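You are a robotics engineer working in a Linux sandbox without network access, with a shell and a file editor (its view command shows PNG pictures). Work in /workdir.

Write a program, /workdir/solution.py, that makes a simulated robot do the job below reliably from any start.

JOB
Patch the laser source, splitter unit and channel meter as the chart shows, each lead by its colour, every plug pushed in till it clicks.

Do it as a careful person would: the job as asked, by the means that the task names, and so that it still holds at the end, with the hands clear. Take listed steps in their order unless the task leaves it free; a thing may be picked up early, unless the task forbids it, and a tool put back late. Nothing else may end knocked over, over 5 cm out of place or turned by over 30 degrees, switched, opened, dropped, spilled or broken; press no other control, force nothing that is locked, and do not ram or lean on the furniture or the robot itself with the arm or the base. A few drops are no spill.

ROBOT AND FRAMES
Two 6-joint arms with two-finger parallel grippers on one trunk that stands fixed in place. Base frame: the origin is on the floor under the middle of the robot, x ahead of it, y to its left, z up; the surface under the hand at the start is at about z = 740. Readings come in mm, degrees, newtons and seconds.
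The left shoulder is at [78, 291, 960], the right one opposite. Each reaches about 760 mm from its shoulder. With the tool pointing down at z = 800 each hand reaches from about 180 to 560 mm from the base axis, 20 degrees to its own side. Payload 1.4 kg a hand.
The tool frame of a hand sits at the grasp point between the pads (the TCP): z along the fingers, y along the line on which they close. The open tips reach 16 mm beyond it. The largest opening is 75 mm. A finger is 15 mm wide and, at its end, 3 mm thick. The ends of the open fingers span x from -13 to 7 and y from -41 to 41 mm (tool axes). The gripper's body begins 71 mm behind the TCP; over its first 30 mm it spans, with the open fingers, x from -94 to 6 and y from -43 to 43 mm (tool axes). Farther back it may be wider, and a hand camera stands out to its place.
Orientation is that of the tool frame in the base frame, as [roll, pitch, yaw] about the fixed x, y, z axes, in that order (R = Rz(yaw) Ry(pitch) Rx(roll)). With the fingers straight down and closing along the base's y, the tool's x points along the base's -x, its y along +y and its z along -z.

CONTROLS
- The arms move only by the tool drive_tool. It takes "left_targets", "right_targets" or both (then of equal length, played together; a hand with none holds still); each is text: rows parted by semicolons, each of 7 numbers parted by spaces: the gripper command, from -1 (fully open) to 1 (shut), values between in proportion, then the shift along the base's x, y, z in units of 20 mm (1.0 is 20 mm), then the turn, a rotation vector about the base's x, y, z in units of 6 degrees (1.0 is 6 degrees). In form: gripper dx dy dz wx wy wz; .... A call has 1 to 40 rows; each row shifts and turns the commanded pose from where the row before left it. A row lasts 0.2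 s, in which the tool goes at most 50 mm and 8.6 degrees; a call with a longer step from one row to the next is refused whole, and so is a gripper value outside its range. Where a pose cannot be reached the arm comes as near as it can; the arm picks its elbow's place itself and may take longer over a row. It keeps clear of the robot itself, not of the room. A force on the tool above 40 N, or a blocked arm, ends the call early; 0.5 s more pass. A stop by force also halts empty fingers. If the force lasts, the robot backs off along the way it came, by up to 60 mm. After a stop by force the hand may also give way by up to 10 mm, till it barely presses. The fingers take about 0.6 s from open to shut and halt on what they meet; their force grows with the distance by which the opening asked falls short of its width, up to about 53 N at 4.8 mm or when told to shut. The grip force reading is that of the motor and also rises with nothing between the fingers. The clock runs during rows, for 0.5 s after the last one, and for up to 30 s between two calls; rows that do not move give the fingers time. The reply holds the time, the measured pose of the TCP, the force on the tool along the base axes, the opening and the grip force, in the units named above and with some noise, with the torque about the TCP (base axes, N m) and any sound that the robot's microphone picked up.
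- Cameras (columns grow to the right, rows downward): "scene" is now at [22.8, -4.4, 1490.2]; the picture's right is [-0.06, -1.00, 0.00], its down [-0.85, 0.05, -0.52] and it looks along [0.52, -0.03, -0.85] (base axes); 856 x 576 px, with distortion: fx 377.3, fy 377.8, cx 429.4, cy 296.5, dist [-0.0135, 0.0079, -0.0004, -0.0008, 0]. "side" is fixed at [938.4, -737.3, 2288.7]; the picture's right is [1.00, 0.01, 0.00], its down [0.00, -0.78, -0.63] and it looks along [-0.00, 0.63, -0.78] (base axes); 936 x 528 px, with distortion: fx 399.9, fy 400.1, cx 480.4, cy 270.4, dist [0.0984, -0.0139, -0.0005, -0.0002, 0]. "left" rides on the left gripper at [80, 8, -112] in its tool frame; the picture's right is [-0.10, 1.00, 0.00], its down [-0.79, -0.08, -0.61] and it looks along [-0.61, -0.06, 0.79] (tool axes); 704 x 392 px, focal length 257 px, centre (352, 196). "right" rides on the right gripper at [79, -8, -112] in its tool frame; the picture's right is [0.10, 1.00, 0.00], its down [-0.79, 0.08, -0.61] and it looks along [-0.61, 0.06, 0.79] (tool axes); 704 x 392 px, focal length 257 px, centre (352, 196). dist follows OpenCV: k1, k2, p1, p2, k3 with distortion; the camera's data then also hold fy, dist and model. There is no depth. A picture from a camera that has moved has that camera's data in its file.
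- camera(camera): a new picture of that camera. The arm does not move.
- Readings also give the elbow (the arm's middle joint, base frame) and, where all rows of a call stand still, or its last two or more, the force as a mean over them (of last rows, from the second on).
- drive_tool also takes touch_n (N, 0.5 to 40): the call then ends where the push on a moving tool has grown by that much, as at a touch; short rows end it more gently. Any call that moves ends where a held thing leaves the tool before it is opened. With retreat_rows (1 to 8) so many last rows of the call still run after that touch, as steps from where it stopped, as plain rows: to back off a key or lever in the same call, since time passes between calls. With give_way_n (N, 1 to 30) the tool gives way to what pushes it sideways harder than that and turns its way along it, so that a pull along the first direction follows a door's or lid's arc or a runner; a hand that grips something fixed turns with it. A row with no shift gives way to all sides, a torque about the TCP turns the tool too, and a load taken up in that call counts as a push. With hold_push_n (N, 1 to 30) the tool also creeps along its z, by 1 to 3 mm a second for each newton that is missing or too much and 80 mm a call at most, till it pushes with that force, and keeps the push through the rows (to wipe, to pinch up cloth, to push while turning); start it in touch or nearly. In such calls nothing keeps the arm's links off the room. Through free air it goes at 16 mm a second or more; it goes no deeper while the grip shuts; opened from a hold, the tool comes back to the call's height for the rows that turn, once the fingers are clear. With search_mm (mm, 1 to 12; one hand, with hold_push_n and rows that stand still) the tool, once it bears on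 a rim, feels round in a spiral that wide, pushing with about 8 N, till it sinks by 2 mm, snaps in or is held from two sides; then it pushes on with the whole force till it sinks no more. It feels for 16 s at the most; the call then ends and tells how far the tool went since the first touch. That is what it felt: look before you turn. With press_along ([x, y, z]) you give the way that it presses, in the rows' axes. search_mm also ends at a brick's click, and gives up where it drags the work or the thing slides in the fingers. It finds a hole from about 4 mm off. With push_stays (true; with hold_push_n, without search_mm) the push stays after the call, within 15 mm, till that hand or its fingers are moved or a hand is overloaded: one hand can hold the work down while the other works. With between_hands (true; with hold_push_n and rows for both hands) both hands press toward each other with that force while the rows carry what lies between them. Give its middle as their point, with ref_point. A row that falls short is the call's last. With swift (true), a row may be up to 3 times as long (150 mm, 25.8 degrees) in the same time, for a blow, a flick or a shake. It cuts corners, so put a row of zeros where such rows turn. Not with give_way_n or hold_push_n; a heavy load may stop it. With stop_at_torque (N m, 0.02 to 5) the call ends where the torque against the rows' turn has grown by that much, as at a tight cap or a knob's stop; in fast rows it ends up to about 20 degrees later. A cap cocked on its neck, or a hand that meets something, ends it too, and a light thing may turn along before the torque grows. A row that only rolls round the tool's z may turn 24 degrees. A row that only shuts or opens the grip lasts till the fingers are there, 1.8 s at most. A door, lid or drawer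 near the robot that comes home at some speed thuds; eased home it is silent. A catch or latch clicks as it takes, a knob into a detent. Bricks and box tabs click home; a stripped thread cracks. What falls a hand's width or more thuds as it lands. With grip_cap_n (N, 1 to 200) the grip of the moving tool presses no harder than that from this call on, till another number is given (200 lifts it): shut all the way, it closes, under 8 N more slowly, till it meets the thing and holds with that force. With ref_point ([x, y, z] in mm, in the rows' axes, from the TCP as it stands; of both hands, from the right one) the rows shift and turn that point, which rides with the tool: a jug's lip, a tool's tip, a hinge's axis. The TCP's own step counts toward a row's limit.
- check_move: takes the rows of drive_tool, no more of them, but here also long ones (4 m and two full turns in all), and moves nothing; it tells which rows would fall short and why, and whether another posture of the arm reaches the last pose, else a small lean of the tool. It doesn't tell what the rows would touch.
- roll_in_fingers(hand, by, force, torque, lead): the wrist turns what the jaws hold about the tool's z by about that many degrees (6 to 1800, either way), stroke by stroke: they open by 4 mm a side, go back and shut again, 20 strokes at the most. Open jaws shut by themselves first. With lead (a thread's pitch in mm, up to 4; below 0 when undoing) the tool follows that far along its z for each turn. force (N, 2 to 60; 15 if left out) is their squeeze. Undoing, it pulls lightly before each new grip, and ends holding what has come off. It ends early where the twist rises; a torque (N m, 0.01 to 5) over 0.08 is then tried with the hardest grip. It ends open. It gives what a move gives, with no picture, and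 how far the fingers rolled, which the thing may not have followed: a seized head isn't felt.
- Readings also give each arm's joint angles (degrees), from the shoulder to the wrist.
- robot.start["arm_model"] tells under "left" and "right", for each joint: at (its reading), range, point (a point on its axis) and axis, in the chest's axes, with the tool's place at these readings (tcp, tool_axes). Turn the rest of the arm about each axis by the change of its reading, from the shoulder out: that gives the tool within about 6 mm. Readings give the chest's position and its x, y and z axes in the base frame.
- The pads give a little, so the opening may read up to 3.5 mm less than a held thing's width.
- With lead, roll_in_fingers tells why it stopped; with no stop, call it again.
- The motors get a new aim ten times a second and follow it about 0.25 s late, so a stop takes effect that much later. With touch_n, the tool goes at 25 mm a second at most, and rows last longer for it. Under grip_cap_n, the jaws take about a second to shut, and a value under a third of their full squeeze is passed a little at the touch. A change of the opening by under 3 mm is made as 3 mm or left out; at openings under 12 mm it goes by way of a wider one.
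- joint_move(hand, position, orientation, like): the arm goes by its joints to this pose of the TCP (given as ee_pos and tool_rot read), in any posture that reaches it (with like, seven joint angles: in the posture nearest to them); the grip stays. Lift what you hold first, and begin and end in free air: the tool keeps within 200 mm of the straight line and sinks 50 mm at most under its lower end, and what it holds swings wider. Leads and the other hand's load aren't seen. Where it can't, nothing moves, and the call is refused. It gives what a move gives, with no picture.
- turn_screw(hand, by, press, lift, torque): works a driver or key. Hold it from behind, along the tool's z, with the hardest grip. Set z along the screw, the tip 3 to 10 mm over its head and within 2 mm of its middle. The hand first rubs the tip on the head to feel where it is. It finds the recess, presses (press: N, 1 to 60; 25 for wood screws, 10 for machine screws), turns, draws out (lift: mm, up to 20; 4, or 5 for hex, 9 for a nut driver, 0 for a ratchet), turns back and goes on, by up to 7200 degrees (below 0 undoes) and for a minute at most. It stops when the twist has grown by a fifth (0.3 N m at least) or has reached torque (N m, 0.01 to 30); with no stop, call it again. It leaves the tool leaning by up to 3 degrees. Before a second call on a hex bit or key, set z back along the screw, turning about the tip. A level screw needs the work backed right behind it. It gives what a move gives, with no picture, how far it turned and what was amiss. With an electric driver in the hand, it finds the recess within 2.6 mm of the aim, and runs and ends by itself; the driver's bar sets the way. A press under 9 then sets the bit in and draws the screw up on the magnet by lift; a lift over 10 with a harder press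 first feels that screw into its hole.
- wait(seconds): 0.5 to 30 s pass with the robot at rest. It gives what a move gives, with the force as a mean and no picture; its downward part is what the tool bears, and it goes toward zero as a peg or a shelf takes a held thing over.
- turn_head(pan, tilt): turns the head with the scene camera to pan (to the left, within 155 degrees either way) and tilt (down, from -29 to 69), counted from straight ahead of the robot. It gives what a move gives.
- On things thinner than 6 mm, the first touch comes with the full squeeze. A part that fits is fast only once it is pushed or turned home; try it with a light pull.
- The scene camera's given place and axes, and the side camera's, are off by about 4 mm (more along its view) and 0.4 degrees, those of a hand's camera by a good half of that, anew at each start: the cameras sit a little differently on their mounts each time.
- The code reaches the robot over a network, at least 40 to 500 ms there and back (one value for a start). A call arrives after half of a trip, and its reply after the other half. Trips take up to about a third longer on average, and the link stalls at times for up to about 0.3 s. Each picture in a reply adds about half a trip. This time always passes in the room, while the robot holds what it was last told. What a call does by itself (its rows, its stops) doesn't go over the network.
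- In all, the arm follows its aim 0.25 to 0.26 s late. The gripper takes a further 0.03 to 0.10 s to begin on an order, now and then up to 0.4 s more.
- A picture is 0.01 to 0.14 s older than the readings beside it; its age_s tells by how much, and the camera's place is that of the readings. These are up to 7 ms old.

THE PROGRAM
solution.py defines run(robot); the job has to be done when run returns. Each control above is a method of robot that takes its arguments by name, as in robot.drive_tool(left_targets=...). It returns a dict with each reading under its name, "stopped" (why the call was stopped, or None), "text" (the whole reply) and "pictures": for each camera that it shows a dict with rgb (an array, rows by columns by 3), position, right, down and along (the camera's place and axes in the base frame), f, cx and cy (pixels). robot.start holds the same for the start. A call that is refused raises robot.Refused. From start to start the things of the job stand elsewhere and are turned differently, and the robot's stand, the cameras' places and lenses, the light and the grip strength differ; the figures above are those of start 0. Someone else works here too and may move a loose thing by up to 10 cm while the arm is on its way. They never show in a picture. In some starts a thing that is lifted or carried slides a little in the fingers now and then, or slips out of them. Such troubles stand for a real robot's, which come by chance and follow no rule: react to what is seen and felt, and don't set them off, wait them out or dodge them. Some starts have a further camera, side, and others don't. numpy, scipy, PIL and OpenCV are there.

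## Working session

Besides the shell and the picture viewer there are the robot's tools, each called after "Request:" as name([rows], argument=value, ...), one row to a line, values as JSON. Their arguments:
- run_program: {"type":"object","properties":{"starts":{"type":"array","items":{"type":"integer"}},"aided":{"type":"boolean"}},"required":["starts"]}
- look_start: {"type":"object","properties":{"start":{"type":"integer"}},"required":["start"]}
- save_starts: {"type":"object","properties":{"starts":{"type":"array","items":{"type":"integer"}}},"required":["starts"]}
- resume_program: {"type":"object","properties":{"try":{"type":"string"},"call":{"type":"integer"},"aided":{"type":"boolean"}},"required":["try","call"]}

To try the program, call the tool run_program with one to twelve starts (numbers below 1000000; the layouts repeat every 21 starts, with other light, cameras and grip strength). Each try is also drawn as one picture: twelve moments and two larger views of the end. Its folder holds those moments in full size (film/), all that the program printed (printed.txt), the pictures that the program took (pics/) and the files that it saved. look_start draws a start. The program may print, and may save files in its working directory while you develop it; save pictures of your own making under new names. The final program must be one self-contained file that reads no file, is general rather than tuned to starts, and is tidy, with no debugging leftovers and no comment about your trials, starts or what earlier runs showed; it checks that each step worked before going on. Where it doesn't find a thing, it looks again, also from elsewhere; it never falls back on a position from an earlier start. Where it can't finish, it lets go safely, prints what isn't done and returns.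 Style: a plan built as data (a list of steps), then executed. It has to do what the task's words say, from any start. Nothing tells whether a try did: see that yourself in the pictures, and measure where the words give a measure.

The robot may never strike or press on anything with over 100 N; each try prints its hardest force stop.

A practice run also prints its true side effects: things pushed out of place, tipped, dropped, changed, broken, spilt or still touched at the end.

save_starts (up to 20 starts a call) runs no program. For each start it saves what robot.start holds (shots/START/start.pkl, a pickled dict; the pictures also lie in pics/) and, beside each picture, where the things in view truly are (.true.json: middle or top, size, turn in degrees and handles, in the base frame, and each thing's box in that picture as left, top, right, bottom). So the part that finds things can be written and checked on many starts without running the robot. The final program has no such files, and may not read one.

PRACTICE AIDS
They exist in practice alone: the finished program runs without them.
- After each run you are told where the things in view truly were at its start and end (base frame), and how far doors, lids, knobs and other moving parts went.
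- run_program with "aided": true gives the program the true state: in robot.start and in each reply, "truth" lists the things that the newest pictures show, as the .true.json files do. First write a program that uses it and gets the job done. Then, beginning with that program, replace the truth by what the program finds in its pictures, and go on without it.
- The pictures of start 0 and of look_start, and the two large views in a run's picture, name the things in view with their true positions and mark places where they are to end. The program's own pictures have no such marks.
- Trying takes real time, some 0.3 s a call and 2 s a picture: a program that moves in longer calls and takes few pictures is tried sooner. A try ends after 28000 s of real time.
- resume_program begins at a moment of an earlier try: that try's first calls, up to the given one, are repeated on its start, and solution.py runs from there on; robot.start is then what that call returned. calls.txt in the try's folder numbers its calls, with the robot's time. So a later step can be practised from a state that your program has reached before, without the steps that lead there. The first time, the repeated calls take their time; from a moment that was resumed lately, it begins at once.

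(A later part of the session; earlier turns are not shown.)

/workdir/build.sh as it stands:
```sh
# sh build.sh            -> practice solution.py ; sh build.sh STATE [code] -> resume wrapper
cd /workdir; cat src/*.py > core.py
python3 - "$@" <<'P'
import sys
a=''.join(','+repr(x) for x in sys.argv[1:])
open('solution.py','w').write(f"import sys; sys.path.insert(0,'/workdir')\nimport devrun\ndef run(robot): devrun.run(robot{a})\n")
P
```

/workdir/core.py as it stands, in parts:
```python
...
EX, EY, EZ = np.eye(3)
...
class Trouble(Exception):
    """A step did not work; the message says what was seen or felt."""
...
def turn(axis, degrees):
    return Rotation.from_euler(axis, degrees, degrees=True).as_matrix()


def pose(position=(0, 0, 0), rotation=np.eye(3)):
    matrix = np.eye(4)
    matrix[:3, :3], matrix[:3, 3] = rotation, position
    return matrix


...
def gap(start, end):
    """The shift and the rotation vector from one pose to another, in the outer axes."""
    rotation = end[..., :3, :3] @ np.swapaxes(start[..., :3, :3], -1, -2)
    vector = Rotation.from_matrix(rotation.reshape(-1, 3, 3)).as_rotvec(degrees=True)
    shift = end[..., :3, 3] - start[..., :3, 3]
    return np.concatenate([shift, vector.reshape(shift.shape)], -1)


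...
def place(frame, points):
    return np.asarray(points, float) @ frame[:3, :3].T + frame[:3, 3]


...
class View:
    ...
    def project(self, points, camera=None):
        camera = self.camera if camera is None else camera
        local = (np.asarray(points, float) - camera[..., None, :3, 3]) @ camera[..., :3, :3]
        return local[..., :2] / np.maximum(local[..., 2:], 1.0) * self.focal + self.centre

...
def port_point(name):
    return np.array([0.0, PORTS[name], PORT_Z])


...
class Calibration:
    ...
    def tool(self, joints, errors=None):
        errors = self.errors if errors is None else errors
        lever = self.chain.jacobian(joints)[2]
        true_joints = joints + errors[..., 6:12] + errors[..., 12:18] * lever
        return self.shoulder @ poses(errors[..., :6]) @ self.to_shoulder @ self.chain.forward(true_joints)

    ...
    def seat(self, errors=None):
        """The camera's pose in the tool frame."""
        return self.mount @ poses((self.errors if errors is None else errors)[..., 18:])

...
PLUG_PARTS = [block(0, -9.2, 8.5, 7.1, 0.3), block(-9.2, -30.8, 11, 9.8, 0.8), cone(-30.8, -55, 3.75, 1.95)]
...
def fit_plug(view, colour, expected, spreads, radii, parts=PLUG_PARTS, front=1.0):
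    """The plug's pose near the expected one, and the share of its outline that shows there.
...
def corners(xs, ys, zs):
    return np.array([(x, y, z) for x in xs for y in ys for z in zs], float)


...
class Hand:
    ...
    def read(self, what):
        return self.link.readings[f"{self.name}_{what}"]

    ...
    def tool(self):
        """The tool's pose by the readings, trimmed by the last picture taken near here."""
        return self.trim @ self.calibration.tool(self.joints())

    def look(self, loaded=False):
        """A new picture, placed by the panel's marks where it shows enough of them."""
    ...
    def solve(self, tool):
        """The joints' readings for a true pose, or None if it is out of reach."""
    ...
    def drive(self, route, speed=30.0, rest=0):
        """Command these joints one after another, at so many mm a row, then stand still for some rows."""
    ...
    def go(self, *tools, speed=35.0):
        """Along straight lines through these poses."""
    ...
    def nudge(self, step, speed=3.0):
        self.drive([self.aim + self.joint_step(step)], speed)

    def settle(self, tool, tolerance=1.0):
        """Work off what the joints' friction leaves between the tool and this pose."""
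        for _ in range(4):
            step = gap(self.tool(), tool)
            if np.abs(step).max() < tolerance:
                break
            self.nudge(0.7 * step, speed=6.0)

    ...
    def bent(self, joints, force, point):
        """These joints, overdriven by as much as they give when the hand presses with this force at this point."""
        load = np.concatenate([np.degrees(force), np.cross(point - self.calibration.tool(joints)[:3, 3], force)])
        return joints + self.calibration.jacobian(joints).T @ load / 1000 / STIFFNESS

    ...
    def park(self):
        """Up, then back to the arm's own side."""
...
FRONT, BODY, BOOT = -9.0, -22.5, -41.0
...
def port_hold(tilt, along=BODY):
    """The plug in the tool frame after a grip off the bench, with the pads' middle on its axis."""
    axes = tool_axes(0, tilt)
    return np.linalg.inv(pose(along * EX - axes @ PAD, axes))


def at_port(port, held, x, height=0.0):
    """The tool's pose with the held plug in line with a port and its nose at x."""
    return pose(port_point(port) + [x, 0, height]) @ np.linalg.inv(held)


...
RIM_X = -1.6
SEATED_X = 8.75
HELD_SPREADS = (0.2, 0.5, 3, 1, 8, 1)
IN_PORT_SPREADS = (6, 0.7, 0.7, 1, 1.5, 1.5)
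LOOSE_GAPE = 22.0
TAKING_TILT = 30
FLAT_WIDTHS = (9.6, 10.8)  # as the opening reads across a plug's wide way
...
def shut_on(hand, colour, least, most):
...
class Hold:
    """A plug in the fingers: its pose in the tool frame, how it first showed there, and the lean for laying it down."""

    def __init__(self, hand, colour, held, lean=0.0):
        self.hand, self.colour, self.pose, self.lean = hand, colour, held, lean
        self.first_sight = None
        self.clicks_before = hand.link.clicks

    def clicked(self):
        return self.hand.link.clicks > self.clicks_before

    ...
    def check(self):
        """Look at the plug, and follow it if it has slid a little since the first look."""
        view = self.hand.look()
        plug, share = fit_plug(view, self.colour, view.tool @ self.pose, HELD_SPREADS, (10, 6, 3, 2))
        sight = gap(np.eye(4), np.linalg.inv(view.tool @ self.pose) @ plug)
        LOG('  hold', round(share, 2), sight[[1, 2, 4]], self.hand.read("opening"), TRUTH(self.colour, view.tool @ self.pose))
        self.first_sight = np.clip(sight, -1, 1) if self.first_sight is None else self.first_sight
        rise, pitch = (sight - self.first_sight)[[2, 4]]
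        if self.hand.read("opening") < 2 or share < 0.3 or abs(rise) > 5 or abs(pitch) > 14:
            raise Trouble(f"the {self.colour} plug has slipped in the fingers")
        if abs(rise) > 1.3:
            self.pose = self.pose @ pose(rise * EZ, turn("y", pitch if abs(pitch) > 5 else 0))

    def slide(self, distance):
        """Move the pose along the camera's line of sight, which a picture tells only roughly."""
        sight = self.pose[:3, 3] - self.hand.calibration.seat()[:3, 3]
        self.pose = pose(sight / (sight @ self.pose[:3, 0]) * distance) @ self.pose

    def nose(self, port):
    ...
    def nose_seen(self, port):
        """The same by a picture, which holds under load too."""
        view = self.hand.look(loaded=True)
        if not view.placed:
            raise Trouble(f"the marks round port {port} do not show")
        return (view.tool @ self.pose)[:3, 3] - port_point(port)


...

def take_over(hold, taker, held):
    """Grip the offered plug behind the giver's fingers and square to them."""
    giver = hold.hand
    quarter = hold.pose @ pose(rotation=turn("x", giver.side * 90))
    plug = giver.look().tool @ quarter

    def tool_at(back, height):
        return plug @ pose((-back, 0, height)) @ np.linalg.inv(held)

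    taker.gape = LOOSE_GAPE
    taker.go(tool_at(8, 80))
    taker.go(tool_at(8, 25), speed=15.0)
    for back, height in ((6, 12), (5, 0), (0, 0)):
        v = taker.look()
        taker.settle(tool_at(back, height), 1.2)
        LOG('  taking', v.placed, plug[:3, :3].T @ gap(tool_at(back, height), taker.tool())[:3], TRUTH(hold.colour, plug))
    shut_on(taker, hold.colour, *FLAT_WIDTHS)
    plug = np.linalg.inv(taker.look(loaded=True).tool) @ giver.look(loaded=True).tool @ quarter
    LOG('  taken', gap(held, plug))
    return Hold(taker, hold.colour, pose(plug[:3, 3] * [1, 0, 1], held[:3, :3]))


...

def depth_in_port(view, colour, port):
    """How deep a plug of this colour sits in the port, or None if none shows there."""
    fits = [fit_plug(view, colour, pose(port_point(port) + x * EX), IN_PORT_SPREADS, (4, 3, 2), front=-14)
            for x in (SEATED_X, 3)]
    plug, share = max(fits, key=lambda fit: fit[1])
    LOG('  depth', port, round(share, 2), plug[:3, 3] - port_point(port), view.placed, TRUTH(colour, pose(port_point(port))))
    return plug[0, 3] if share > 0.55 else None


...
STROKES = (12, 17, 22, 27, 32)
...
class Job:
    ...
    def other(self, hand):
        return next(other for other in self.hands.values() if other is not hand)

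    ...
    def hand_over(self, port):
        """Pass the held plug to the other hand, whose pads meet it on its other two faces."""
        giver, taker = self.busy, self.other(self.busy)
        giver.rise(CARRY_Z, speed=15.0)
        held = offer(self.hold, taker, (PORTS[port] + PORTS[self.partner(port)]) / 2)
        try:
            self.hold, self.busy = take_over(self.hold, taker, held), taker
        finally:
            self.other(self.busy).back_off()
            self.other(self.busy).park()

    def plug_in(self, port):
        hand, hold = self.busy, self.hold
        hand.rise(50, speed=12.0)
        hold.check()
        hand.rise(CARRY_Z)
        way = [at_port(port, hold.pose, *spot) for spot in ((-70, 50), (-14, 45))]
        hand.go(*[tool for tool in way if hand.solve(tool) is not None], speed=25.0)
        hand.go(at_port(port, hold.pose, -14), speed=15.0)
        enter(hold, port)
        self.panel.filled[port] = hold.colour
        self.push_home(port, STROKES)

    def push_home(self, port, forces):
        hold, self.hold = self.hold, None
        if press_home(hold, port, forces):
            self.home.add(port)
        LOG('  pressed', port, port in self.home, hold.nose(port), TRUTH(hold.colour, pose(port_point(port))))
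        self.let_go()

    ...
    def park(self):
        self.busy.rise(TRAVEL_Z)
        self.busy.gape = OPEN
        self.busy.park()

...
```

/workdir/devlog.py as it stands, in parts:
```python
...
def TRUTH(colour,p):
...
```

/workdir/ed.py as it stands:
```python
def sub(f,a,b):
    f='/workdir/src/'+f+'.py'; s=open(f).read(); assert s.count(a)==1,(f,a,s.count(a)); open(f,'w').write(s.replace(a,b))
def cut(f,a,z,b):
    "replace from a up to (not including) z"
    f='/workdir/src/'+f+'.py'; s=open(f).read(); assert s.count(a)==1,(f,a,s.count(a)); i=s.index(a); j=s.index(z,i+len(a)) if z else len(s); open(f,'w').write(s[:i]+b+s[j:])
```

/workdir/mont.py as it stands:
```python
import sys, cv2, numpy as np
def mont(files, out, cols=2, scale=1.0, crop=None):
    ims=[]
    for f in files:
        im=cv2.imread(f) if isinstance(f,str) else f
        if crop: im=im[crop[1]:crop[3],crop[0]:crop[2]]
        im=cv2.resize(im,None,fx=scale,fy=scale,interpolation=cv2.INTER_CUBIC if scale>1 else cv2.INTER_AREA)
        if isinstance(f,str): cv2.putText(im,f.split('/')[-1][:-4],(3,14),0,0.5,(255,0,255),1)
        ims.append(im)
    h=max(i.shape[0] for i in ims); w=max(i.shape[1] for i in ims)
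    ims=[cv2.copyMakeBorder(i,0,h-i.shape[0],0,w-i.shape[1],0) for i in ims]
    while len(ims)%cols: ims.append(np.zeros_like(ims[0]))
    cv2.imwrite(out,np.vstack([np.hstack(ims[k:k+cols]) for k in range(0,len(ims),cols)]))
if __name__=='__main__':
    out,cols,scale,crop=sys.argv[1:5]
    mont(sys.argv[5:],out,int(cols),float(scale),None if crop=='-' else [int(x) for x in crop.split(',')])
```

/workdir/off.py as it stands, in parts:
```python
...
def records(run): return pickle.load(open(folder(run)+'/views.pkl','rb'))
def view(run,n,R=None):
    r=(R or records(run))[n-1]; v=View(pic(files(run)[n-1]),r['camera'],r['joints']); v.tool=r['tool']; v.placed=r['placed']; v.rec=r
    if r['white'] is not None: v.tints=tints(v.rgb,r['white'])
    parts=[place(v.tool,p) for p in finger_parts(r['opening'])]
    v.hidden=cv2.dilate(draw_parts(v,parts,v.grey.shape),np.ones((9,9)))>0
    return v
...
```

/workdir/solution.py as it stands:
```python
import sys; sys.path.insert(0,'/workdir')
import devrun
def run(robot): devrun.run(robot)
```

```bash
cd /workdir && cat off.py ed.py; ls runs/044_start10 | head -20; ls runs/044_start10/pics | head -5
```

```text
import pickle,json,glob,os,sys
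from core import *
import core
core.LOG=core.TRUTH=lambda *a:None
from mont import mont
np.set_printoptions(precision=2,suppress=True,linewidth=200)
def pic(fn):
    p=json.load(open(fn[:-4]+'.json')); p['rgb']=cv2.imread(fn)[:,:,::-1].copy(); return p
def folder(run): return glob.glob(f'/workdir/runs/{run}*')[0] if not os.path.isdir(run) else run
def files(run): return [f for f in sorted(glob.glob(folder(run)+'/pics/*.png'),key=lambda f:int(os.path.basename(f).split('_')[0])) if not os.path.basename(f).startswith('000')]
def records(run): return pickle.load(open(folder(run)+'/views.pkl','rb'))
def view(run,n,R=None):
    r=(R or records(run))[n-1]; v=View(pic(files(run)[n-1]),r['camera'],r['joints']); v.tool=r['tool']; v.placed=r['placed']; v.rec=r
    if r['white'] is not None: v.tints=tints(v.rgb,r['white'])
    parts=[place(v.tool,p) for p in finger_parts(r['opening'])]
    v.hidden=cv2.dilate(draw_parts(v,parts,v.grey.shape),np.ones((9,9)))>0
    return v
def truth_plugs(n,O):
    seen={}
    for f in glob.glob(f'shots/{n}/pics/*.true.json'):
        for t in json.load(open(f))['things']:
            if t['name'].endswith('test plug'): seen[tuple(t['centre'])]=(t['name'].split()[0],pose(np.array(t['centre'])-O+turn('z',t['yaw']+90)@[26.55,0,0],turn('z',t['yaw']+90)))
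    return list(seen.values())
def show(run,ns,cols=2,scale=1.0,crop=None,out='v/a.png'):
    F=files(run); ims=[]
    for n in ns:
        im=cv2.imread(F[n-1])
        if crop: im=im[crop[1]:crop[3],crop[0]:crop[2]]
        im=cv2.resize(im[::-1,::-1],None,fx=scale,fy=scale,interpolation=cv2.INTER_CUBIC if scale>1 else cv2.INTER_AREA)
        cv2.putText(im,f'p{n}',(3,16),0,0.6,(255,0,255),2); ims.append(im)
    mont(ims,out,cols)
if __name__=='__main__':
    a=sys.argv
    show(a[1],[int(x) for x in a[2].split(',')],int(a[3]) if len(a)>3 else 2,float(a[4]) if len(a)>4 else 1,[int(x) for x in a[5].split(',')] if len(a)>5 else None)
def sub(f,a,b):
    f='/workdir/src/'+f+'.py'; s=open(f).read(); assert s.count(a)==1,(f,a,s.count(a)); open(f,'w').write(s.replace(a,b))
def cut(f,a,z,b):
    "replace from a up to (not including) z"
    f='/workdir/src/'+f+'.py'; s=open(f).read(); assert s.count(a)==1,(f,a,s.count(a)); i=s.index(a); j=s.index(z,i+len(a)) if z else len(s); open(f,'w').write(s[:i]+b+s[j:])
calls.txt
core_used.py
dev.txt
film
film.png
pics
printed.txt
solution.py
st_1005.pkl
st_1013.pkl
st_1032.pkl
st_1041.pkl
st_1076.pkl
st_112.pkl
st_120.pkl
st_134.pkl
st_143.pkl
st_155.pkl
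st_183.pkl
st_197.pkl
000_left.json
000_left.png
000_right.json
000_right.png
000_scene.json
```

```bash
cd /workdir && cat > t_meet2.py <<'E'
from off import *
cases=[('044_start10','green',[132,207,214,221,232],1),('044_start13','green',[119],1),('044_start13','orange',[155],1),('044_start13','red',[191],1),('044_start5','yellow',[173],1),('044_start8','green',[80],1)]
ims=[]
for run,colour,ns,_ in cases:
    R=records(run)
    for n in ns:
        g=view(run,n,R); v=view(run,n+1,R)
        print(run,n,g.rec['hand'],v.rec['hand'],end=' ')
        held=port_hold(30,-29.5)
        plug=v.tool@held@pose((8,0,-25))
        pivot=pose(FRONT*EX)
        fits=[fit_plug(v,colour,plug@pivot@pose(rotation=turn('z',yaw))@np.linalg.inv(pivot),(2,2,1.5,1,1.5,4),(8,5,3,2)) for yaw in range(-24,25,8)]
        seen,share=max(fits,key=lambda f:f[1])
        print(np.array([f[1] for f in fits]),gap(np.eye(4),np.linalg.inv(plug)@seen),place(np.linalg.inv(plug)@seen,[-29.5,0,0]))
        im=np.ascontiguousarray(cv2.resize(v.rgb[:,:,::-1].astype(np.uint8),None,fx=3,fy=3,interpolation=cv2.INTER_CUBIC))
        for part in PLUG_PARTS:
            h=cv2.convexHull(np.round((v.project(place(seen,part))+.5)*3).astype(np.int32)); cv2.polylines(im,[h],True,(255,0,255),1)
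        ims.append(im[300:900,800:1300][::-1,::-1])
mont(ims,'v/a.png',5)
E
python3 t_meet2.py
```

```text
044_start10 132 left right [0.76 0.73 0.75 0.76 0.71 0.74 0.24] [-3.78 -0.28 -1.96 -0.59 -0.96 -3.36] [-33.22   1.45  -2.46]
044_start10 207 left right [0.57 0.64 0.66 0.67 0.25 0.   0.  ] [-4.89 -0.11 -4.6  -0.21 -0.1  -8.16] [-34.09   4.08  -4.66]
044_start10 214 left right [0.69 0.7  0.7  0.69 0.2  0.4  0.19] [-3.05 -0.96 -3.34  0.04 -0.89 -5.47] [-32.41   1.85  -3.8 ]
044_start10 221 left right [0.7  0.69 0.69 0.7  0.25 0.   0.  ] [-6.5  -1.39 -2.56 -0.62 -0.22 -9.94] [-35.55   3.71  -2.7 ]
044_start10 232 left right [0.43 0.63 0.66 0.73 0.29 0.28 0.  ] [-6.1  -0.96 -3.68 -0.7  -1.05 -2.27] [-35.57   0.21  -4.23]
044_start13 119 left right [0.67 0.65 0.7  0.72 0.36 0.   0.  ] [-5.28  2.33 -2.9  -0.52 -1.12 -1.7 ] [-34.76   3.21  -3.48]
044_start13 155 right left [0.   0.14 0.16 0.1  0.   0.   0.  ] [ -6.19  -0.55  -2.63  -0.17  -0.97 -11.58] [-35.09   5.38  -3.14]
044_start13 191 left right [0.   0.   0.17 0.23 0.19 0.   0.  ] [-0.   -3.55  0.53 -0.17  0.66 -7.29] [-29.26   0.19   0.87]
044_start5 173 right left [0.21 0.16 0.16 0.16 0.47 0.84 0.79] [-3.32 -3.21  1.39  0.29  2.71 13.76] [-31.94 -10.22   2.75]
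044_start8 80 left right [0.7  0.69 0.7  0.75 0.27 0.   0.  ] [-7.1   0.99 -2.74 -0.81 -1.06 -0.96] [-36.59   1.48  -3.29]
```

View /workdir/v/a.png

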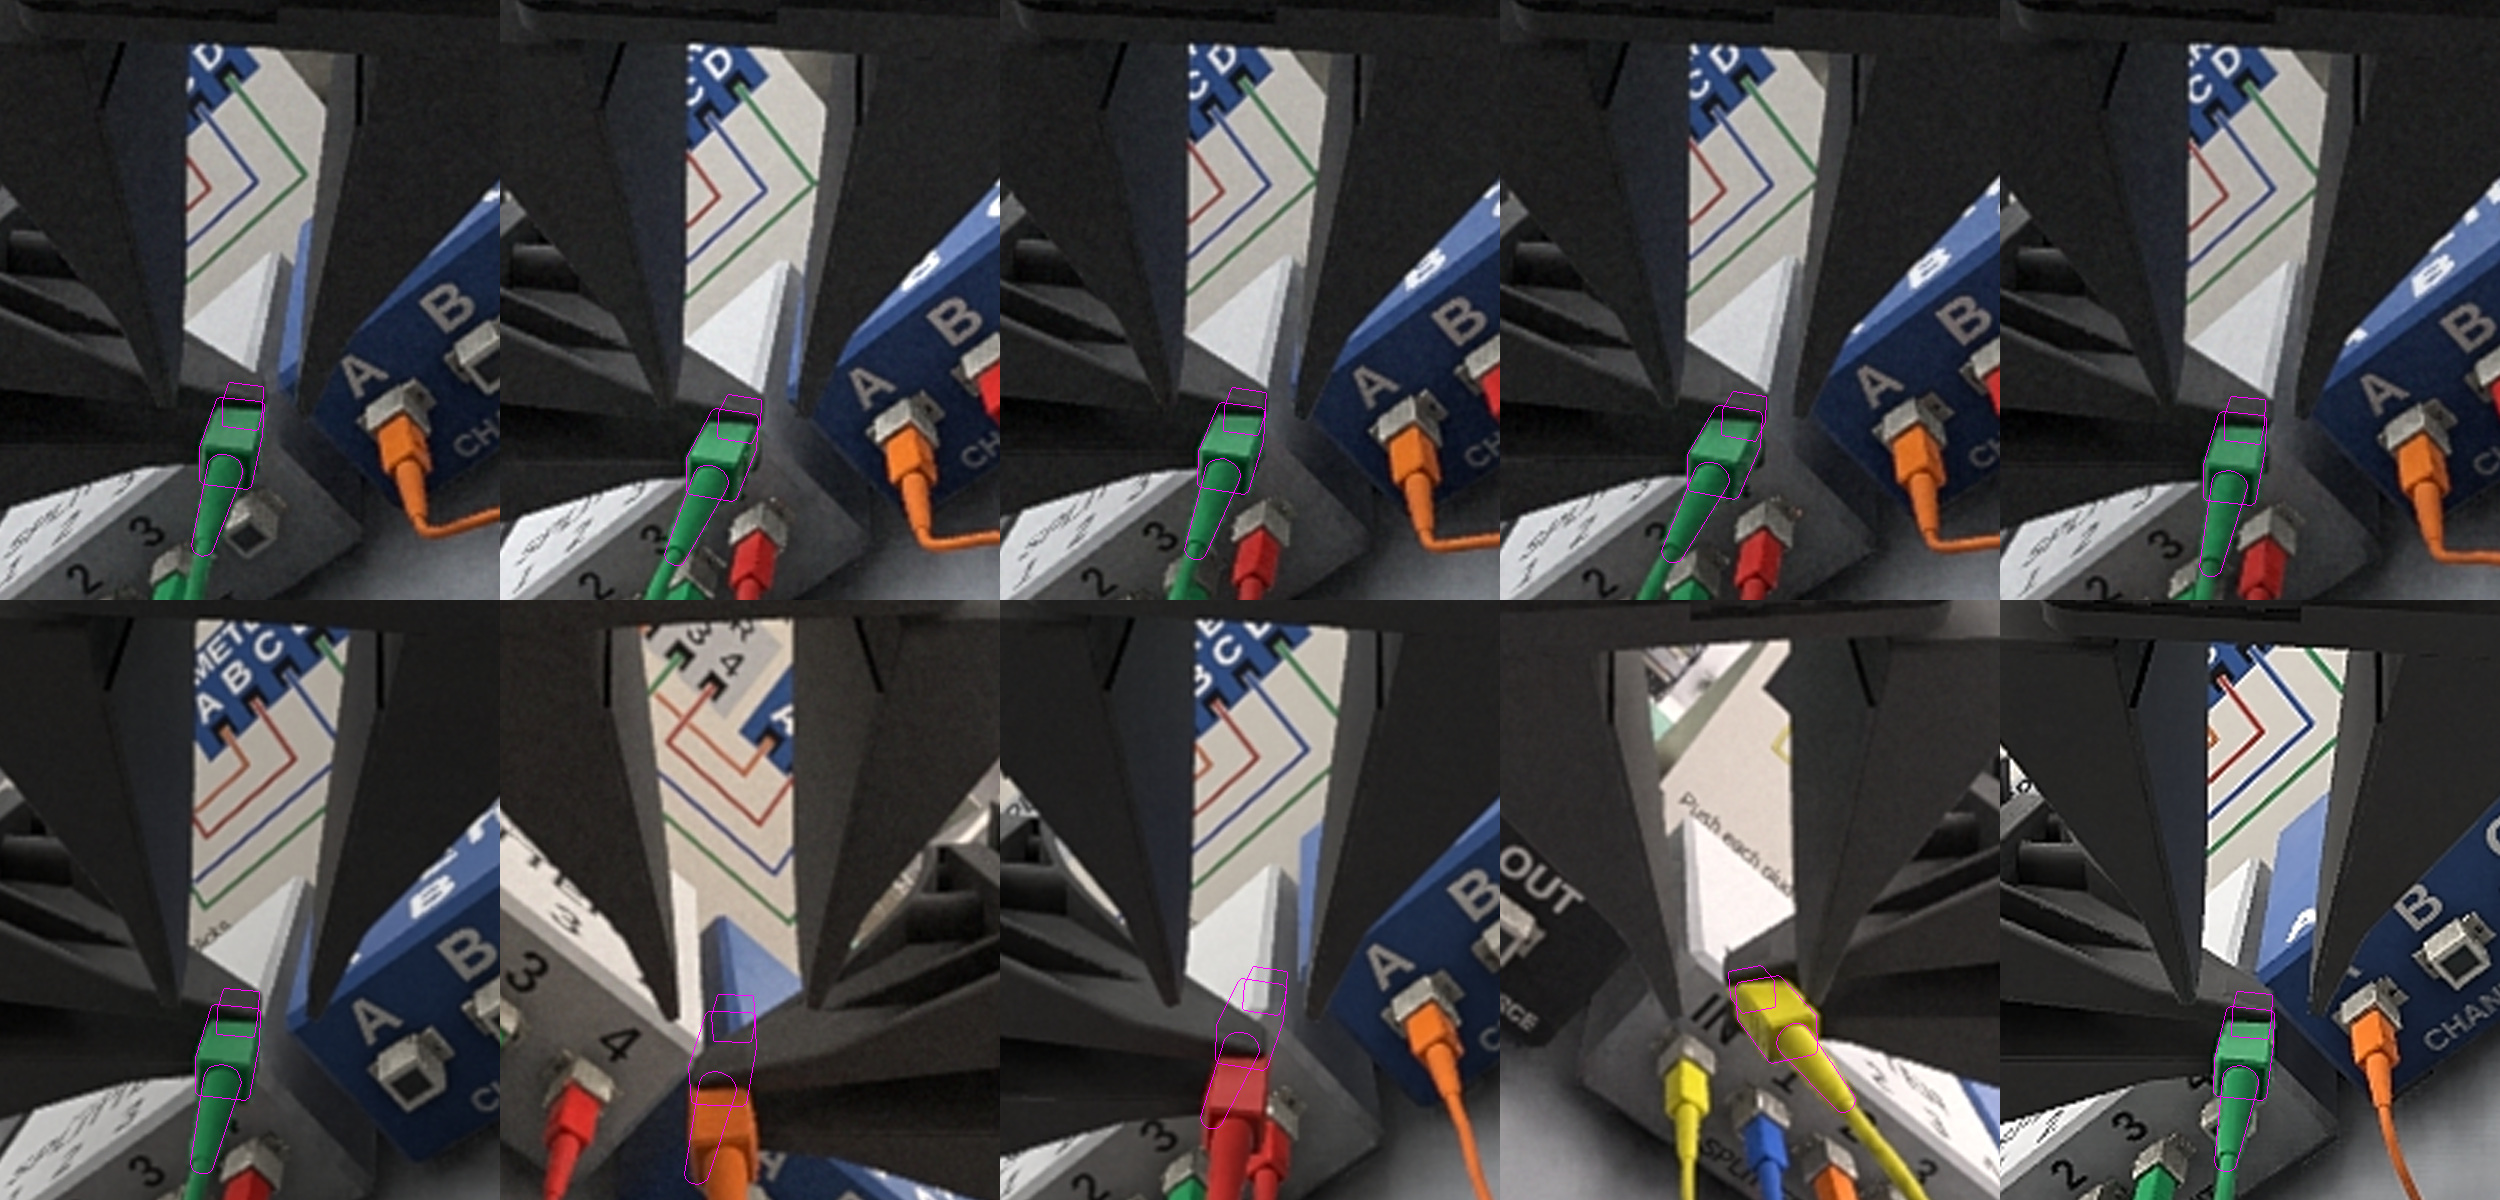

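```bash
cd /workdir && python3 - <<'E'
from ed import *
sub('f_work','''its pose in the tool frame, how it first showed there, and the lean for laying it down."""''','''its pose in the tool frame, and the lean for laying it down."""''')
sub('f_work','''        self.first_sight = None
''','')
cut('f_work','''        """Look at the plug, and follow it if it has slid''','''    def slide(''','''        """Look at the plug, and follow it if it has slid a little."""
        view = self.hand.look()
        plug, share = fit_plug(view, self.colour, view.tool @ self.pose, HELD_SPREADS, (10, 6, 3, 2))
        _, aside, rise, _, pitch, _ = gap(HELD_SEEMING, np.linalg.inv(view.tool @ self.pose) @ plug)
        LOG('  hold', round(share, 2), np.array([aside, rise, pitch]), self.hand.read("opening"), TRUTH(self.colour, view.tool @ self.pose))
        if self.hand.read("opening") < 2 or share < 0.3 or abs(rise) > 6 or abs(pitch) > 16:
            raise Trouble(f"the {self.colour} plug has slipped in the fingers")
        self.pose = self.pose @ pose((0, 0.6 * aside, rise), turn("y", pitch if abs(pitch) > 7 else 0))

''')
sub('f_work','''HELD_SPREADS = (0.2, 0.5, 3, 1, 8, 1)
''','''HELD_SPREADS = (0.2, 0.5, 3, 1, 8, 1)
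HELD_SEEMING = pose(0.55 * EZ, turn("y", -2))  # the ribs on a held plug's rear make it show this far off
OFFERED_SPREADS = (2, 2, 1.5, 1, 1.5, 4)
''')
sub('f_work','''        """Move the pose along the camera's line of sight, which a picture tells only roughly."""
        sight = self.pose[:3, 3] - self.hand.calibration.seat()[:3, 3]
        self.pose = pose(sight / (sight @ self.pose[:3, 0]) * distance) @ self.pose
''','''        """Move the pose along the camera's line of sight, which a picture tells only roughly; give the shift."""
        sight = (self.pose[:3, 3] - self.hand.calibration.seat()[:3, 3]) @ self.pose[:3, :3]
        shift = sight / sight[0] * distance
        self.pose = self.pose @ pose(shift)
        return shift
''')
cut('f_work','''def take_over(''','''def depth_in_port(''','''def offered_aside(view, colour, plug):
    """How far to the side the rear of an offered plug stands, as its lead turns it in the giver's fingers."""
    guesses = [plug @ pose(FRONT * EX, turn("z", yaw)) @ pose(-FRONT * EX) for yaw in range(-24, 25, 8)]
    seen, share = max((fit_plug(view, colour, guess, OFFERED_SPREADS, (8, 5, 3, 2)) for guess in guesses),
                      key=lambda fit: fit[1])
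    LOG('  offered', share, gap(np.eye(4), np.linalg.inv(plug) @ seen), place(np.linalg.inv(plug) @ seen, 1.2 * BODY * EX)[1])
    if share < 0.4:
        raise Trouble(f"the offered {colour} plug does not show")
    return place(np.linalg.inv(plug) @ seen, 1.2 * BODY * EX)[1]


def take_over(hold, taker, held):
    """Grip the offered plug behind the giver's fingers and square to them."""
    giver = hold.hand
    quarter = hold.pose @ pose(rotation=turn("x", giver.side * 90))
    plug = giver.look().tool @ quarter

    def tool_at(back, aside, height):
        return plug @ pose((-back, aside, height)) @ np.linalg.inv(held)

    taker.gape = LOOSE_GAPE + 4
    taker.go(tool_at(8, 0, 80))
    taker.go(tool_at(8, 0, 27), speed=15.0)
    aside = offered_aside(taker.look(), hold.colour, plug)
    for back, height in ((6, 14), (5, 0), (0, 0)):
        taker.settle(tool_at(back, aside, height), 1.2)
        LOG('  taking', plug[:3, :3].T @ gap(tool_at(back, aside, height), taker.tool())[:3], TRUTH(hold.colour, plug))
    shut_on(taker, hold.colour, FLAT_WIDTHS[0], 14)
    plug = np.linalg.inv(taker.look(loaded=True).tool) @ giver.look(loaded=True).tool @ quarter
    LOG('  taken', gap(held, plug))
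    return Hold(taker, hold.colour, pose(plug[:3, 3] * [1, 0, 1], held[:3, :3]))


def likeliest_spot(misses):
    """Where the nose most likely goes in, from the middle of the mouth, after it has met the rim at these spots."""
    spots = corners((0,), np.arange(-2, 2.1, 0.25), np.arange(-3, 3.1, 0.25))

    def catches(spot):
        return np.exp(-np.square(spots - spot)[:, 1:].sum(1) ** 2)

    odds = (1 + np.square(spots / (1, 0.6, 1)).sum(1)) ** -2
    for miss in misses:
        odds *= 1 - 0.9 * catches(miss)
    return max(spots, key=lambda spot: odds @ catches(spot))


def approach(hold, port, spot):
    """Creep up to this spot of the port till the nose is just within the mouth, or on its rim."""
    hand = hold.hand

    def step_to(x):
        hand.nudge(gap(hand.tool(), pose(spot) @ at_port(port, hold.pose, x)) * [1, 0.5, 0.5, 0.5, 0.5, 0.5])

    step_to(-8.5)
    for x in (-6, -4.5, -4, -4):
        step_to(x)
        hand.look()
        if x > -5 and np.abs(hold.nose(port) - spot)[1:].max() < 0.8:
            break
    LOG('   near', spot[1:], hold.nose(port))
    for x in (-2.7, -1.3, 0):
        step_to(x)


def enter(hold, port):
    """Bring the nose into the port's mouth: there it yields to a growing push, which on the rim it does not."""
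    hand, misses, drift = hold.hand, np.empty((0, 3)), -0.3 * EZ
    for _ in range(8):
        hand.settle(at_port(port, hold.pose, -12), 1.5)
        hold.check()
        spot = likeliest_spot(misses)
        approach(hold, port, spot - drift)
        base, noses = hand.aim, []
        for force in (3.0, 8.5):
            hand.drive([hand.bent(base, force * EX, port_point(port))], speed=6.0)
            noses.append(hold.nose_seen(port))
        first, second = noses
        LOG('  enter', spot[1:], first, second, TRUTH(hold.colour, pose(port_point(port))))
        hand.drive([base], speed=10.0)
        in_line = np.abs(second - first)[1:].max() < 1.5 and np.abs(second[1:]).max() < 5
        if in_line and second[0] > max(first[0] + 1.4, -0.5):
            return
        hand.go(at_port(port, hold.pose, -14), speed=5.0)
        if in_line and hold.nose(port)[0] > max(second[0] - 3, -5):
            LOG('  stuck', hold.nose(port))
            return
        drift = np.clip(drift + 0.4 * (first - spot) * [0, 1, 1], -1.5, 1.5)
        misses = np.vstack([misses, first])
        if abs(second[0] - RIM_X) > 1 and (in_line or second[0] < RIM_X):
            misses += hold.slide(np.clip(RIM_X - second[0], -6, 6))
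    raise Trouble(f"the {hold.colour} plug does not find the mouth of port {port}")


def press_home(hold, port, forces):
    """Push in ever firmer strokes till the latch clicks, then once more; tell whether it clicked."""
    hand = hold.hand
    base = hand.solve(at_port(port, hold.pose, SEATED_X + 1))
    if base is None:
        return False

    def stroke(force):
        with suppress(Trouble):  # at the top of a firm stroke the arm may count as blocked
            hand.drive([hand.bent(base, force * EX, port_point(port)), base], speed=18.0)
        LOG('  stroke', force, hold.nose(port), int(hold.clicked()), TRUTH(hold.colour, pose(port_point(port))))

    for force in forces:
        stroke(force)
        if hold.clicked():
            stroke(force + 4)
            return True
        nose = hold.nose(port)
        if nose[0] < 0.5 and np.abs(nose[1:]).max() > 3:
            raise Trouble(f"the {hold.colour} plug has slid off the rim of port {port}")
        if hand.read("opening") < 2 or nose[0] > SEATED_X + 6:
            break
    return False


''')
sub('g_job','''            self.other(self.busy).park()

    def plug_in''','''            self.other(self.busy).park()
        shut_on(taker, self.hold.colour, *FLAT_WIDTHS)

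    def plug_in''')
sub('g_job','''        self.panel.filled[port] = hold.colour
        self.push_home(port, STROKES)
''','''        self.push_home(port, STROKES)
''')
sub('g_job','''        hold, self.hold = self.hold, None
        if press_home(hold, port, forces):
            self.home.add(port)
        LOG('  pressed', port, port in self.home, hold.nose(port), TRUTH(hold.colour, pose(port_point(port))))
''','''        if press_home(self.hold, port, forces):
            self.home.add(port)
        self.panel.filled[port] = self.hold.colour
        LOG('  pressed', port, port in self.home, self.hold.nose(port), TRUTH(self.hold.colour, pose(port_point(port))))
''')
E
sh build.sh; python3 - <<'E'
import sys; sys.path.insert(0,'/workdir')
from core import *
m=np.empty((0,3))
for i in range(7):
    s=likeliest_spot(m); print(s); m=np.vstack([m,s])
print(likeliest_spot([[0,0,-1.2]]),likeliest_spot([[0,0,-1.2],[0,-.8,-.6]]))
E
grep -n "was blocked\|stopped\|force" runs/044_start13/dev.txt | cut -c1-220 | head -20; cat runs/044_start13/printed.txt | cut -c1-250
```

```text
[0. 0. 0.]
[ 0.    0.   -0.75]
[0. 0. 1.]
[ 0.   0.  -1.5]
[0.   0.75 0.25]
[ 0.   -1.    0.25]
[0. 0. 2.]
[0.   0.   0.25] [0.  0.  0.5]
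73:[ 276 p 73   440]     the left arm stopped: stopped in row 15 (left hand): the arm was blocked; the commanded pose is now the measured one
75:[ 277 p 73   444]     the left arm stopped: stopped in row 15 (left hand): the arm was blocked; the commanded pose is now the measured one
94:[ 354 p 94   549]     the left arm stopped: stopped in row 14 (left hand): the arm was blocked; the commanded pose is now the measured one
96:[ 355 p 94   552]     the left arm stopped: stopped in row 14 (left hand): the arm was blocked; the commanded pose is now the measured one
98:[ 356 p 94   556]     the left arm stopped: stopped in row 15 (left hand): the force on the tool passed its limit at 40 N (the readings are from after the stop); the comman
209:[ 722 p168  1117]     the left arm stopped: stopped in row 13 (left hand): the force on the tool passed its limit at 40 N (the readings are from after the stop); the comman
211:[ 723 p168  1121]     the left arm stopped: stopped in row 16 (left hand): the force on the tool passed its limit at 40 N (the readings are from after the stop); the comman
213:[ 724 p168  1124]     the left arm stopped: stopped in row 13 (left hand): the force on the tool passed its limit at 40 N (the readings are from after the stop); the comman
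227:[ 764 p177  1196]     the right arm stopped: stopped in row 16 (right hand): the arm was blocked; the commanded pose is now the measured one
229:[ 765 p177  1199]     the right arm stopped: stopped in row 15 (right hand): the arm was blocked; the commanded pose is now the measured one
250:[ 825 p187  1292] TROUBLE B the left arm stopped: left hand out of reach, approached as far as the arm can
port D: the green plug lies on its narrow side
port A: the grip on the orange plug is 13.1 mm wide
port A: the grip on the orange plug is 13.3 mm wide
port A: the orange plug lies on its narrow side
port B: the red plug lies on its narrow side
port B: the left arm stopped: left hand out of reach, approached as far as the arm can
All ten plugs have clicked and show seated.
```

Request:
run_program(starts=[7,11,20,2,3,12], aided=true)

```text
start 7: the program ran to its end; ended at 2074 s after 1411 calls; force stops 14, the hardest at 45 N; side effects: none; picture: runs/045_start7/film.png
truly, at the start (base frame, mm): red test lead middle [283.0, 41.0, 742.0]; red test plug middle [286.0, 269.0, 745.0], turned -1.0 degrees; red test plug middle [280.0, -188.0, 745.0], turned 179.0 degrees; yellow test lead middle [404.0, 95.0, 743.0]; yellow test plug middle [456.0, 316.0, 745.0], turned -11.0 degrees; yellow test plug middle [348.0, -126.0, 745.0], turned 169.0 degrees; blue test lead middle [352.0, 144.0, 743.0]; blue test plug middle [311.0, 368.0, 745.0], turned 11.0 degrees; blue test plug middle [395.0, -79.0, 745.0], turned -172.0 degrees; green test lead middle [434.0, 133.0, 742.0]; green test plug middle [389.0, 357.0, 745.0], turned 11.0 degrees; green test plug middle [476.0, -91.0, 745.0], turned -171.0 degrees; orange test lead middle [496.0,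 -67.0, 742.0]; orange test plug middle [511.0, 161.0, 745.0], turned -4.0 degrees; orange test plug middle [481.0, -295.0, 745.0], turned 176.0 degrees; splice deck middle [360.0, -690.0, 746.0], turned -93.0 degrees
truly, at the end (base frame, mm): red test lead middle [406.0, 10.0, 761.0]; red test plug middle [488.0, -1.0, 782.0], turned -90.0 degrees; red test plug middle [488.0, -109.0, 782.0], turned -90.0 degrees; yellow test lead middle [418.0, 141.0, 761.0]; yellow test plug middle [488.0, 235.0, 781.0], turned 91.0 degrees; yellow test plug middle [488.0, 151.0, 782.0], turned -90.0 degrees; blue test lead middle [388.0, -8.0, 754.0]; blue test plug middle [488.0, 113.0, 782.0], turned -90.0 degrees; blue test plug middle [488.0, -147.0, 782.0], turned -90.0 degrees; green test lead middle [431.0, -47.0, 758.0]; green test plug middle [488.0, 37.0, 782.0], turned 90.0 degrees; green test plug middle [488.0, -185.0, 782.0], turned -90.0 degrees; orange test lead middle [392.0, -5.0, 757.0]; orange test plug middle [488.0, 75.0, 782.0], turned -90.0 degrees; orange test plug middle [488.0, -71.0, 782.0], turned -90.0 degrees; splice deck middle [360.0, -690.0, 746.0], turned -93.0 degrees
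port 2: the right arm stopped: right hand out of reach, approached as far as the arm can
patch: no hand can take the green plug where it lies
port OUT: the yellow plug lies on its narrow side
port OUT: the grip on the yellow plug is 13.5 mm wide
port OUT: the fingers do not come down beside the yellow plug
port OUT: the grip on the yellow plug is 13.1 mm wide
port OUT: the grip on the yellow plug is 13.6 mm wide
port OUT: the grip on the yellow plug is 13.5 mm wide
port OUT: the grip on the yellow plug is 13.4 mm wide
port OUT: the grip on the yellow plug is 13.6 mm wide
port OUT: the grip on the yellow plug is 13.7 mm wide
port OUT: the grip on the yellow plug is 13.0 mm wide
Not done: no click was heard at 2.

start 11: the program ran to its end; ended at 1287 s after 746 calls; force stops 0; side effects: none; picture: runs/045_start11/film.png
truly, at the start (base frame, mm): red test lead middle [337.0, -79.0, 742.0]; red test plug middle [287.0, 144.0, 745.0], turned 12.0 degrees; red test plug middle [387.0, -301.0, 745.0], turned -171.0 degrees; yellow test lead middle [334.0, 121.0, 742.0]; yellow test plug middle [315.0, 349.0, 745.0], turned 5.0 degrees; yellow test plug middle [353.0, -106.0, 745.0], turned -175.0 degrees; blue test lead middle [383.0, -1.0, 742.0]; blue test plug middle [392.0, 227.0, 745.0], turned -3.0 degrees; blue test plug middle [320.0, -207.0, 745.0], turned 131.0 degrees; green test lead middle [462.0, 134.0, 742.0]; green test plug middle [505.0, 359.0, 745.0], turned -11.0 degrees; green test plug middle [419.0, -90.0, 745.0], turned 169.0 degrees; orange test lead middle [516.0, -38.0, 742.0]; orange test plug middle [510.0, 191.0, 745.0], turned 1.0 degrees; orange test plug middle [522.0, -266.0, 745.0], turned -179.0 degrees
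truly, at the end (base frame, mm): red test lead middle [376.0, -75.0, 758.0]; red test plug middle [488.0, -1.0, 782.0], turned -90.0 degrees; red test plug middle [488.0, -109.0, 782.0], turned -90.0 degrees; yellow test lead middle [397.0, 138.0, 763.0]; yellow test plug middle [488.0, 235.0, 782.0], turned -90.0 degrees; yellow test plug middle [488.0, 151.0, 782.0], turned -90.0 degrees; blue test lead middle [389.0, -21.0, 760.0]; blue test plug middle [488.0, 113.0, 782.0], turned -90.0 degrees; blue test plug middle [488.0, -147.0, 782.0], turned -90.0 degrees; green test lead middle [427.0, -29.0, 770.0]; green test plug middle [488.0, 37.0, 782.0], turned -90.0 degrees; green test plug middle [488.0, -185.0, 782.0], turned 90.0 degrees; orange test lead middle [421.0, 36.0, 756.0]; orange test plug middle [499.0, 163.0, 746.0], turned -135.0 degrees; orange test plug middle [488.0, 75.0, 782.0], turned -90.0 degrees; splice deck middle [360.0, -690.0, 746.0], turned -93.0 degrees
port 2: the right hand has no room to tow the orange lead
port 2: the right hand has no room to tow the orange lead
port D: the green plug lies on its narrow side
patch: no hand can take the orange plug where it lies
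clear: no hand can take the orange plug where it lies
patch: no hand can take the orange plug where it lies
clear: no hand can take the orange plug where it lies
patch: no hand can take the orange plug where it lies
clear: no hand can take the orange plug where it lies
patch: no hand can take the orange plug where it lies
Not done: no plug is in A.

start 20: the program ran to its end; ended at 791 s after 566 calls; force stops 0; side effects: none; picture: runs/045_start20/film.png
truly, at the start (base frame, mm): red test lead middle [311.0, -71.0, 742.0]; red test plug middle [300.0, 157.0, 745.0], turned 3.0 degrees; red test plug middle [322.0, -299.0, 745.0], turned -177.0 degrees; yellow test lead middle [329.0, 60.0, 742.0]; yellow test plug middle [317.0, 288.0, 745.0], turned 3.0 degrees; yellow test plug middle [341.0, -168.0, 745.0], turned -177.0 degrees; blue test lead middle [372.0, -4.0, 742.0]; blue test plug middle [365.0, 225.0, 745.0], turned 2.0 degrees; blue test plug middle [379.0, -232.0, 745.0], turned -178.0 degrees; green test lead middle [406.0, 28.0, 742.0]; green test plug middle [402.0, 256.0, 745.0], turned 1.0 degrees; green test plug middle [410.0, -201.0, 745.0], turned -179.0 degrees; orange test lead middle [520.0, -49.0, 742.0]; orange test plug middle [512.0, 180.0, 745.0], turned 3.0 degrees; orange test plug middle [531.0, -277.0, 745.0], turned -175.0 degrees; splice deck middle [360.0, -690.0, 746.0], turned -93.0 degrees
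truly, at the end (base frame, mm): red test lead middle [370.0, -67.0, 759.0]; red test plug middle [488.0, -1.0, 782.0], turned -90.0 degrees; red test plug middle [488.0, -109.0, 782.0], turned -90.0 degrees; yellow test lead middle [378.0, 156.0, 759.0]; yellow test plug middle [488.0, 235.0, 782.0], turned -90.0 degrees; yellow test plug middle [488.0, 151.0, 782.0], turned -90.0 degrees; blue test lead middle [385.0, -21.0, 757.0]; blue test plug middle [488.0, 113.0, 782.0], turned -89.0 degrees; blue test plug middle [488.0, -147.0, 782.0], turned -90.0 degrees; green test lead middle [400.0, -49.0, 760.0]; green test plug middle [488.0, 37.0, 782.0], turned -90.0 degrees; green test plug middle [488.0, -185.0, 782.0], turned -90.0 degrees; orange test lead middle [415.0, -57.0, 760.0]; orange test plug middle [488.0, 75.0, 782.0], turned -90.0 degrees; orange test plug middle [488.0, -71.0, 782.0], turned -90.0 degrees; splice deck middle [360.0, -690.0, 746.0], turned -93.0 degrees
read_chart: the chart cannot be read
All ten plugs have clicked and show seated.

start 2: the program ran to its end; ended at 1025 s after 663 calls; force stops 0; side effects: none; picture: runs/045_start2/film.png
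truly, at the start (base frame, mm): red test lead middle [323.0, -50.0, 742.0]; red test plug middle [320.0, 179.0, 745.0], turned 1.0 degrees; red test plug middle [327.0, -278.0, 745.0], turned -179.0 degrees; yellow test lead middle [392.0, 135.0, 742.0]; yellow test plug middle [383.0, 363.0, 745.0], turned 2.0 degrees; yellow test plug middle [400.0, -93.0, 745.0], turned -178.0 degrees; blue test lead middle [361.0, 40.0, 742.0]; blue test plug middle [362.0, 269.0, 745.0], turned 0.0 degrees; blue test plug middle [360.0, -189.0, 745.0], turned 180.0 degrees; green test lead middle [471.0, -63.0, 742.0]; green test plug middle [482.0, 165.0, 745.0], turned -3.0 degrees; green test plug middle [461.0, -291.0, 745.0], turned 177.0 degrees; orange test lead middle [457.0, 107.0, 742.0]; orange test plug middle [458.0, 335.0, 745.0], turned 0.0 degrees; orange test plug middle [453.0, -121.0, 747.0], turned 177.0 degrees; splice deck middle [360.0, -690.0, 746.0], turned -93.0 degrees
truly, at the end (base frame, mm): red test lead middle [372.0, -50.0, 760.0]; red test plug middle [488.0, -1.0, 782.0], turned -90.0 degrees; red test plug middle [488.0, -109.0, 782.0], turned -90.0 degrees; yellow test lead middle [385.0, 163.0, 757.0]; yellow test plug middle [488.0, 235.0, 782.0], turned -90.0 degrees; yellow test plug middle [488.0, 151.0, 782.0], turned -90.0 degrees; blue test lead middle [388.0, -10.0, 757.0]; blue test plug middle [488.0, 113.0, 782.0], turned -90.0 degrees; blue test plug middle [488.0, -147.0, 782.0], turned -90.0 degrees; green test lead middle [406.0, -72.0, 756.0]; green test plug middle [488.0, 37.0, 782.0], turned -90.0 degrees; green test plug middle [488.0, -185.0, 782.0], turned -90.0 degrees; orange test lead middle [421.0, 55.0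, 759.0]; orange test plug middle [488.0, 75.0, 782.0], turned -90.0 degrees; orange test plug middle [488.0, -71.0, 782.0], turned -90.0 degrees; splice deck middle [360.0, -690.0, 746.0], turned -93.0 degrees
All ten plugs have clicked and show seated.

start 3: the program ran to its end; ended at 1074 s after 816 calls; force stops 0; side effects: none; picture: runs/045_start3/film.png
truly, at the start (base frame, mm): red test lead middle [298.0, -13.0, 742.0]; red test plug middle [284.0, 216.0, 745.0], turned 3.0 degrees; red test plug middle [311.0, -241.0, 745.0], turned -177.0 degrees; yellow test lead middle [353.0, 8.0, 742.0]; yellow test plug middle [360.0, 237.0, 745.0], turned -2.0 degrees; yellow test plug middle [346.0, -220.0, 745.0], turned 178.0 degrees; blue test lead middle [439.0, -109.0, 742.0]; blue test plug middle [409.0, 117.0, 748.0], turned 6.0 degrees; blue test plug middle [472.0, -335.0, 745.0], turned -171.0 degrees; green test lead middle [395.0, -19.0, 742.0]; green test plug middle [406.0, 208.0, 745.0], turned -2.0 degrees; green test plug middle [388.0, -246.0, 745.0], turned 178.0 degrees; orange test lead middle [402.0, 62.0, 744.0]; orange test plug middle [416.0, 287.0, 745.0], turned -2.0 degrees; orange test plug middle [401.0, -162.0, 745.0], turned 180.0 degrees
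truly, at the end (base frame, mm): red test lead middle [376.0, -43.0, 763.0]; red test plug middle [488.0, -1.0, 782.0], turned -90.0 degrees; red test plug middle [488.0, -109.0, 782.0], turned 90.0 degrees; yellow test lead middle [398.0, 134.0, 762.0]; yellow test plug middle [488.0, 235.0, 782.0], turned -90.0 degrees; yellow test plug middle [488.0, 151.0, 782.0], turned -90.0 degrees; blue test lead middle [392.0, -34.0, 757.0]; blue test plug middle [488.0, 113.0, 782.0], turned -90.0 degrees; blue test plug middle [488.0, -147.0, 782.0], turned -90.0 degrees; green test lead middle [400.0, -43.0, 756.0]; green test plug middle [488.0, 37.0, 782.0], turned -90.0 degrees; green test plug middle [488.0, -185.0, 782.0], turned -90.0 degrees; orange test lead middle [423.0, 45.0, 763.0]; orange test plug middle [488.0, 75.0, 782.0], turned -90.0 degrees; orange test plug middle [488.0, -71.0, 782.0], turned -90.0 degrees; splice deck middle [360.0, -690.0, 746.0], turned -93.0 degrees
port A: the orange plug lies on its narrow side
port B: the red plug lies on its narrow side
All ten plugs have clicked and show seated.

start 12: the program ran to its end; ended at 928 s after 623 calls; force stops 0; side effects: none; picture: runs/045_start12/film.png
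truly, at the start (base frame, mm): red test lead middle [320.0, -6.0, 742.0]; red test plug middle [295.0, 222.0, 745.0], turned 6.0 degrees; red test plug middle [344.0, -233.0, 745.0], turned -174.0 degrees; yellow test lead middle [351.0, 214.0, 742.0]; yellow test plug middle [364.0, 442.0, 745.0], turned -3.0 degrees; yellow test plug middle [337.0, -14.0, 745.0], turned 177.0 degrees; blue test lead middle [420.0, 183.0, 742.0]; blue test plug middle [442.0, 411.0, 745.0], turned -6.0 degrees; blue test plug middle [398.0, -44.0, 745.0], turned 174.0 degrees; green test lead middle [474.0, 187.0, 742.0]; green test plug middle [474.0, 415.0, 745.0], turned 0.0 degrees; green test plug middle [474.0, -42.0, 745.0], turned 180.0 degrees; orange test lead middle [446.0, -12.0, 742.0]; orange test plug middle [465.0, 216.0, 745.0], turned -5.0 degrees; orange test plug middle [429.0, -240.0, 745.0], turned 175.0 degrees
truly, at the end (base frame, mm): red test lead middle [371.0, -5.0, 758.0]; red test plug middle [488.0, 49.0, 782.0], turned -90.0 degrees; red test plug middle [488.0, -59.0, 781.0], turned -90.0 degrees; yellow test lead middle [394.0, 207.0, 765.0]; yellow test plug middle [488.0, 285.0, 782.0], turned -90.0 degrees; yellow test plug middle [488.0, 201.0, 782.0], turned -90.0 degrees; blue test lead middle [414.0, 57.0, 761.0]; blue test plug middle [488.0, 163.0, 782.0], turned -90.0 degrees; blue test plug middle [488.0, -97.0, 782.0], turned -90.0 degrees; green test lead middle [422.0, 26.0, 765.0]; green test plug middle [488.0, 87.0, 782.0], turned -90.0 degrees; green test plug middle [488.0, -135.0, 782.0], turned -90.0 degrees; orange test lead middle [401.0, 7.0, 756.0]; orange test plug middle [488.0, 125.0, 782.0], turned -90.0 degrees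; orange test plug middle [488.0, -21.0, 782.0], turned -90.0 degrees; splice deck middle [360.0, -640.0, 746.0], turned -93.0 degrees
port OUT: the yellow plug has slipped in the fingers
All ten plugs have clicked and show seated.
```

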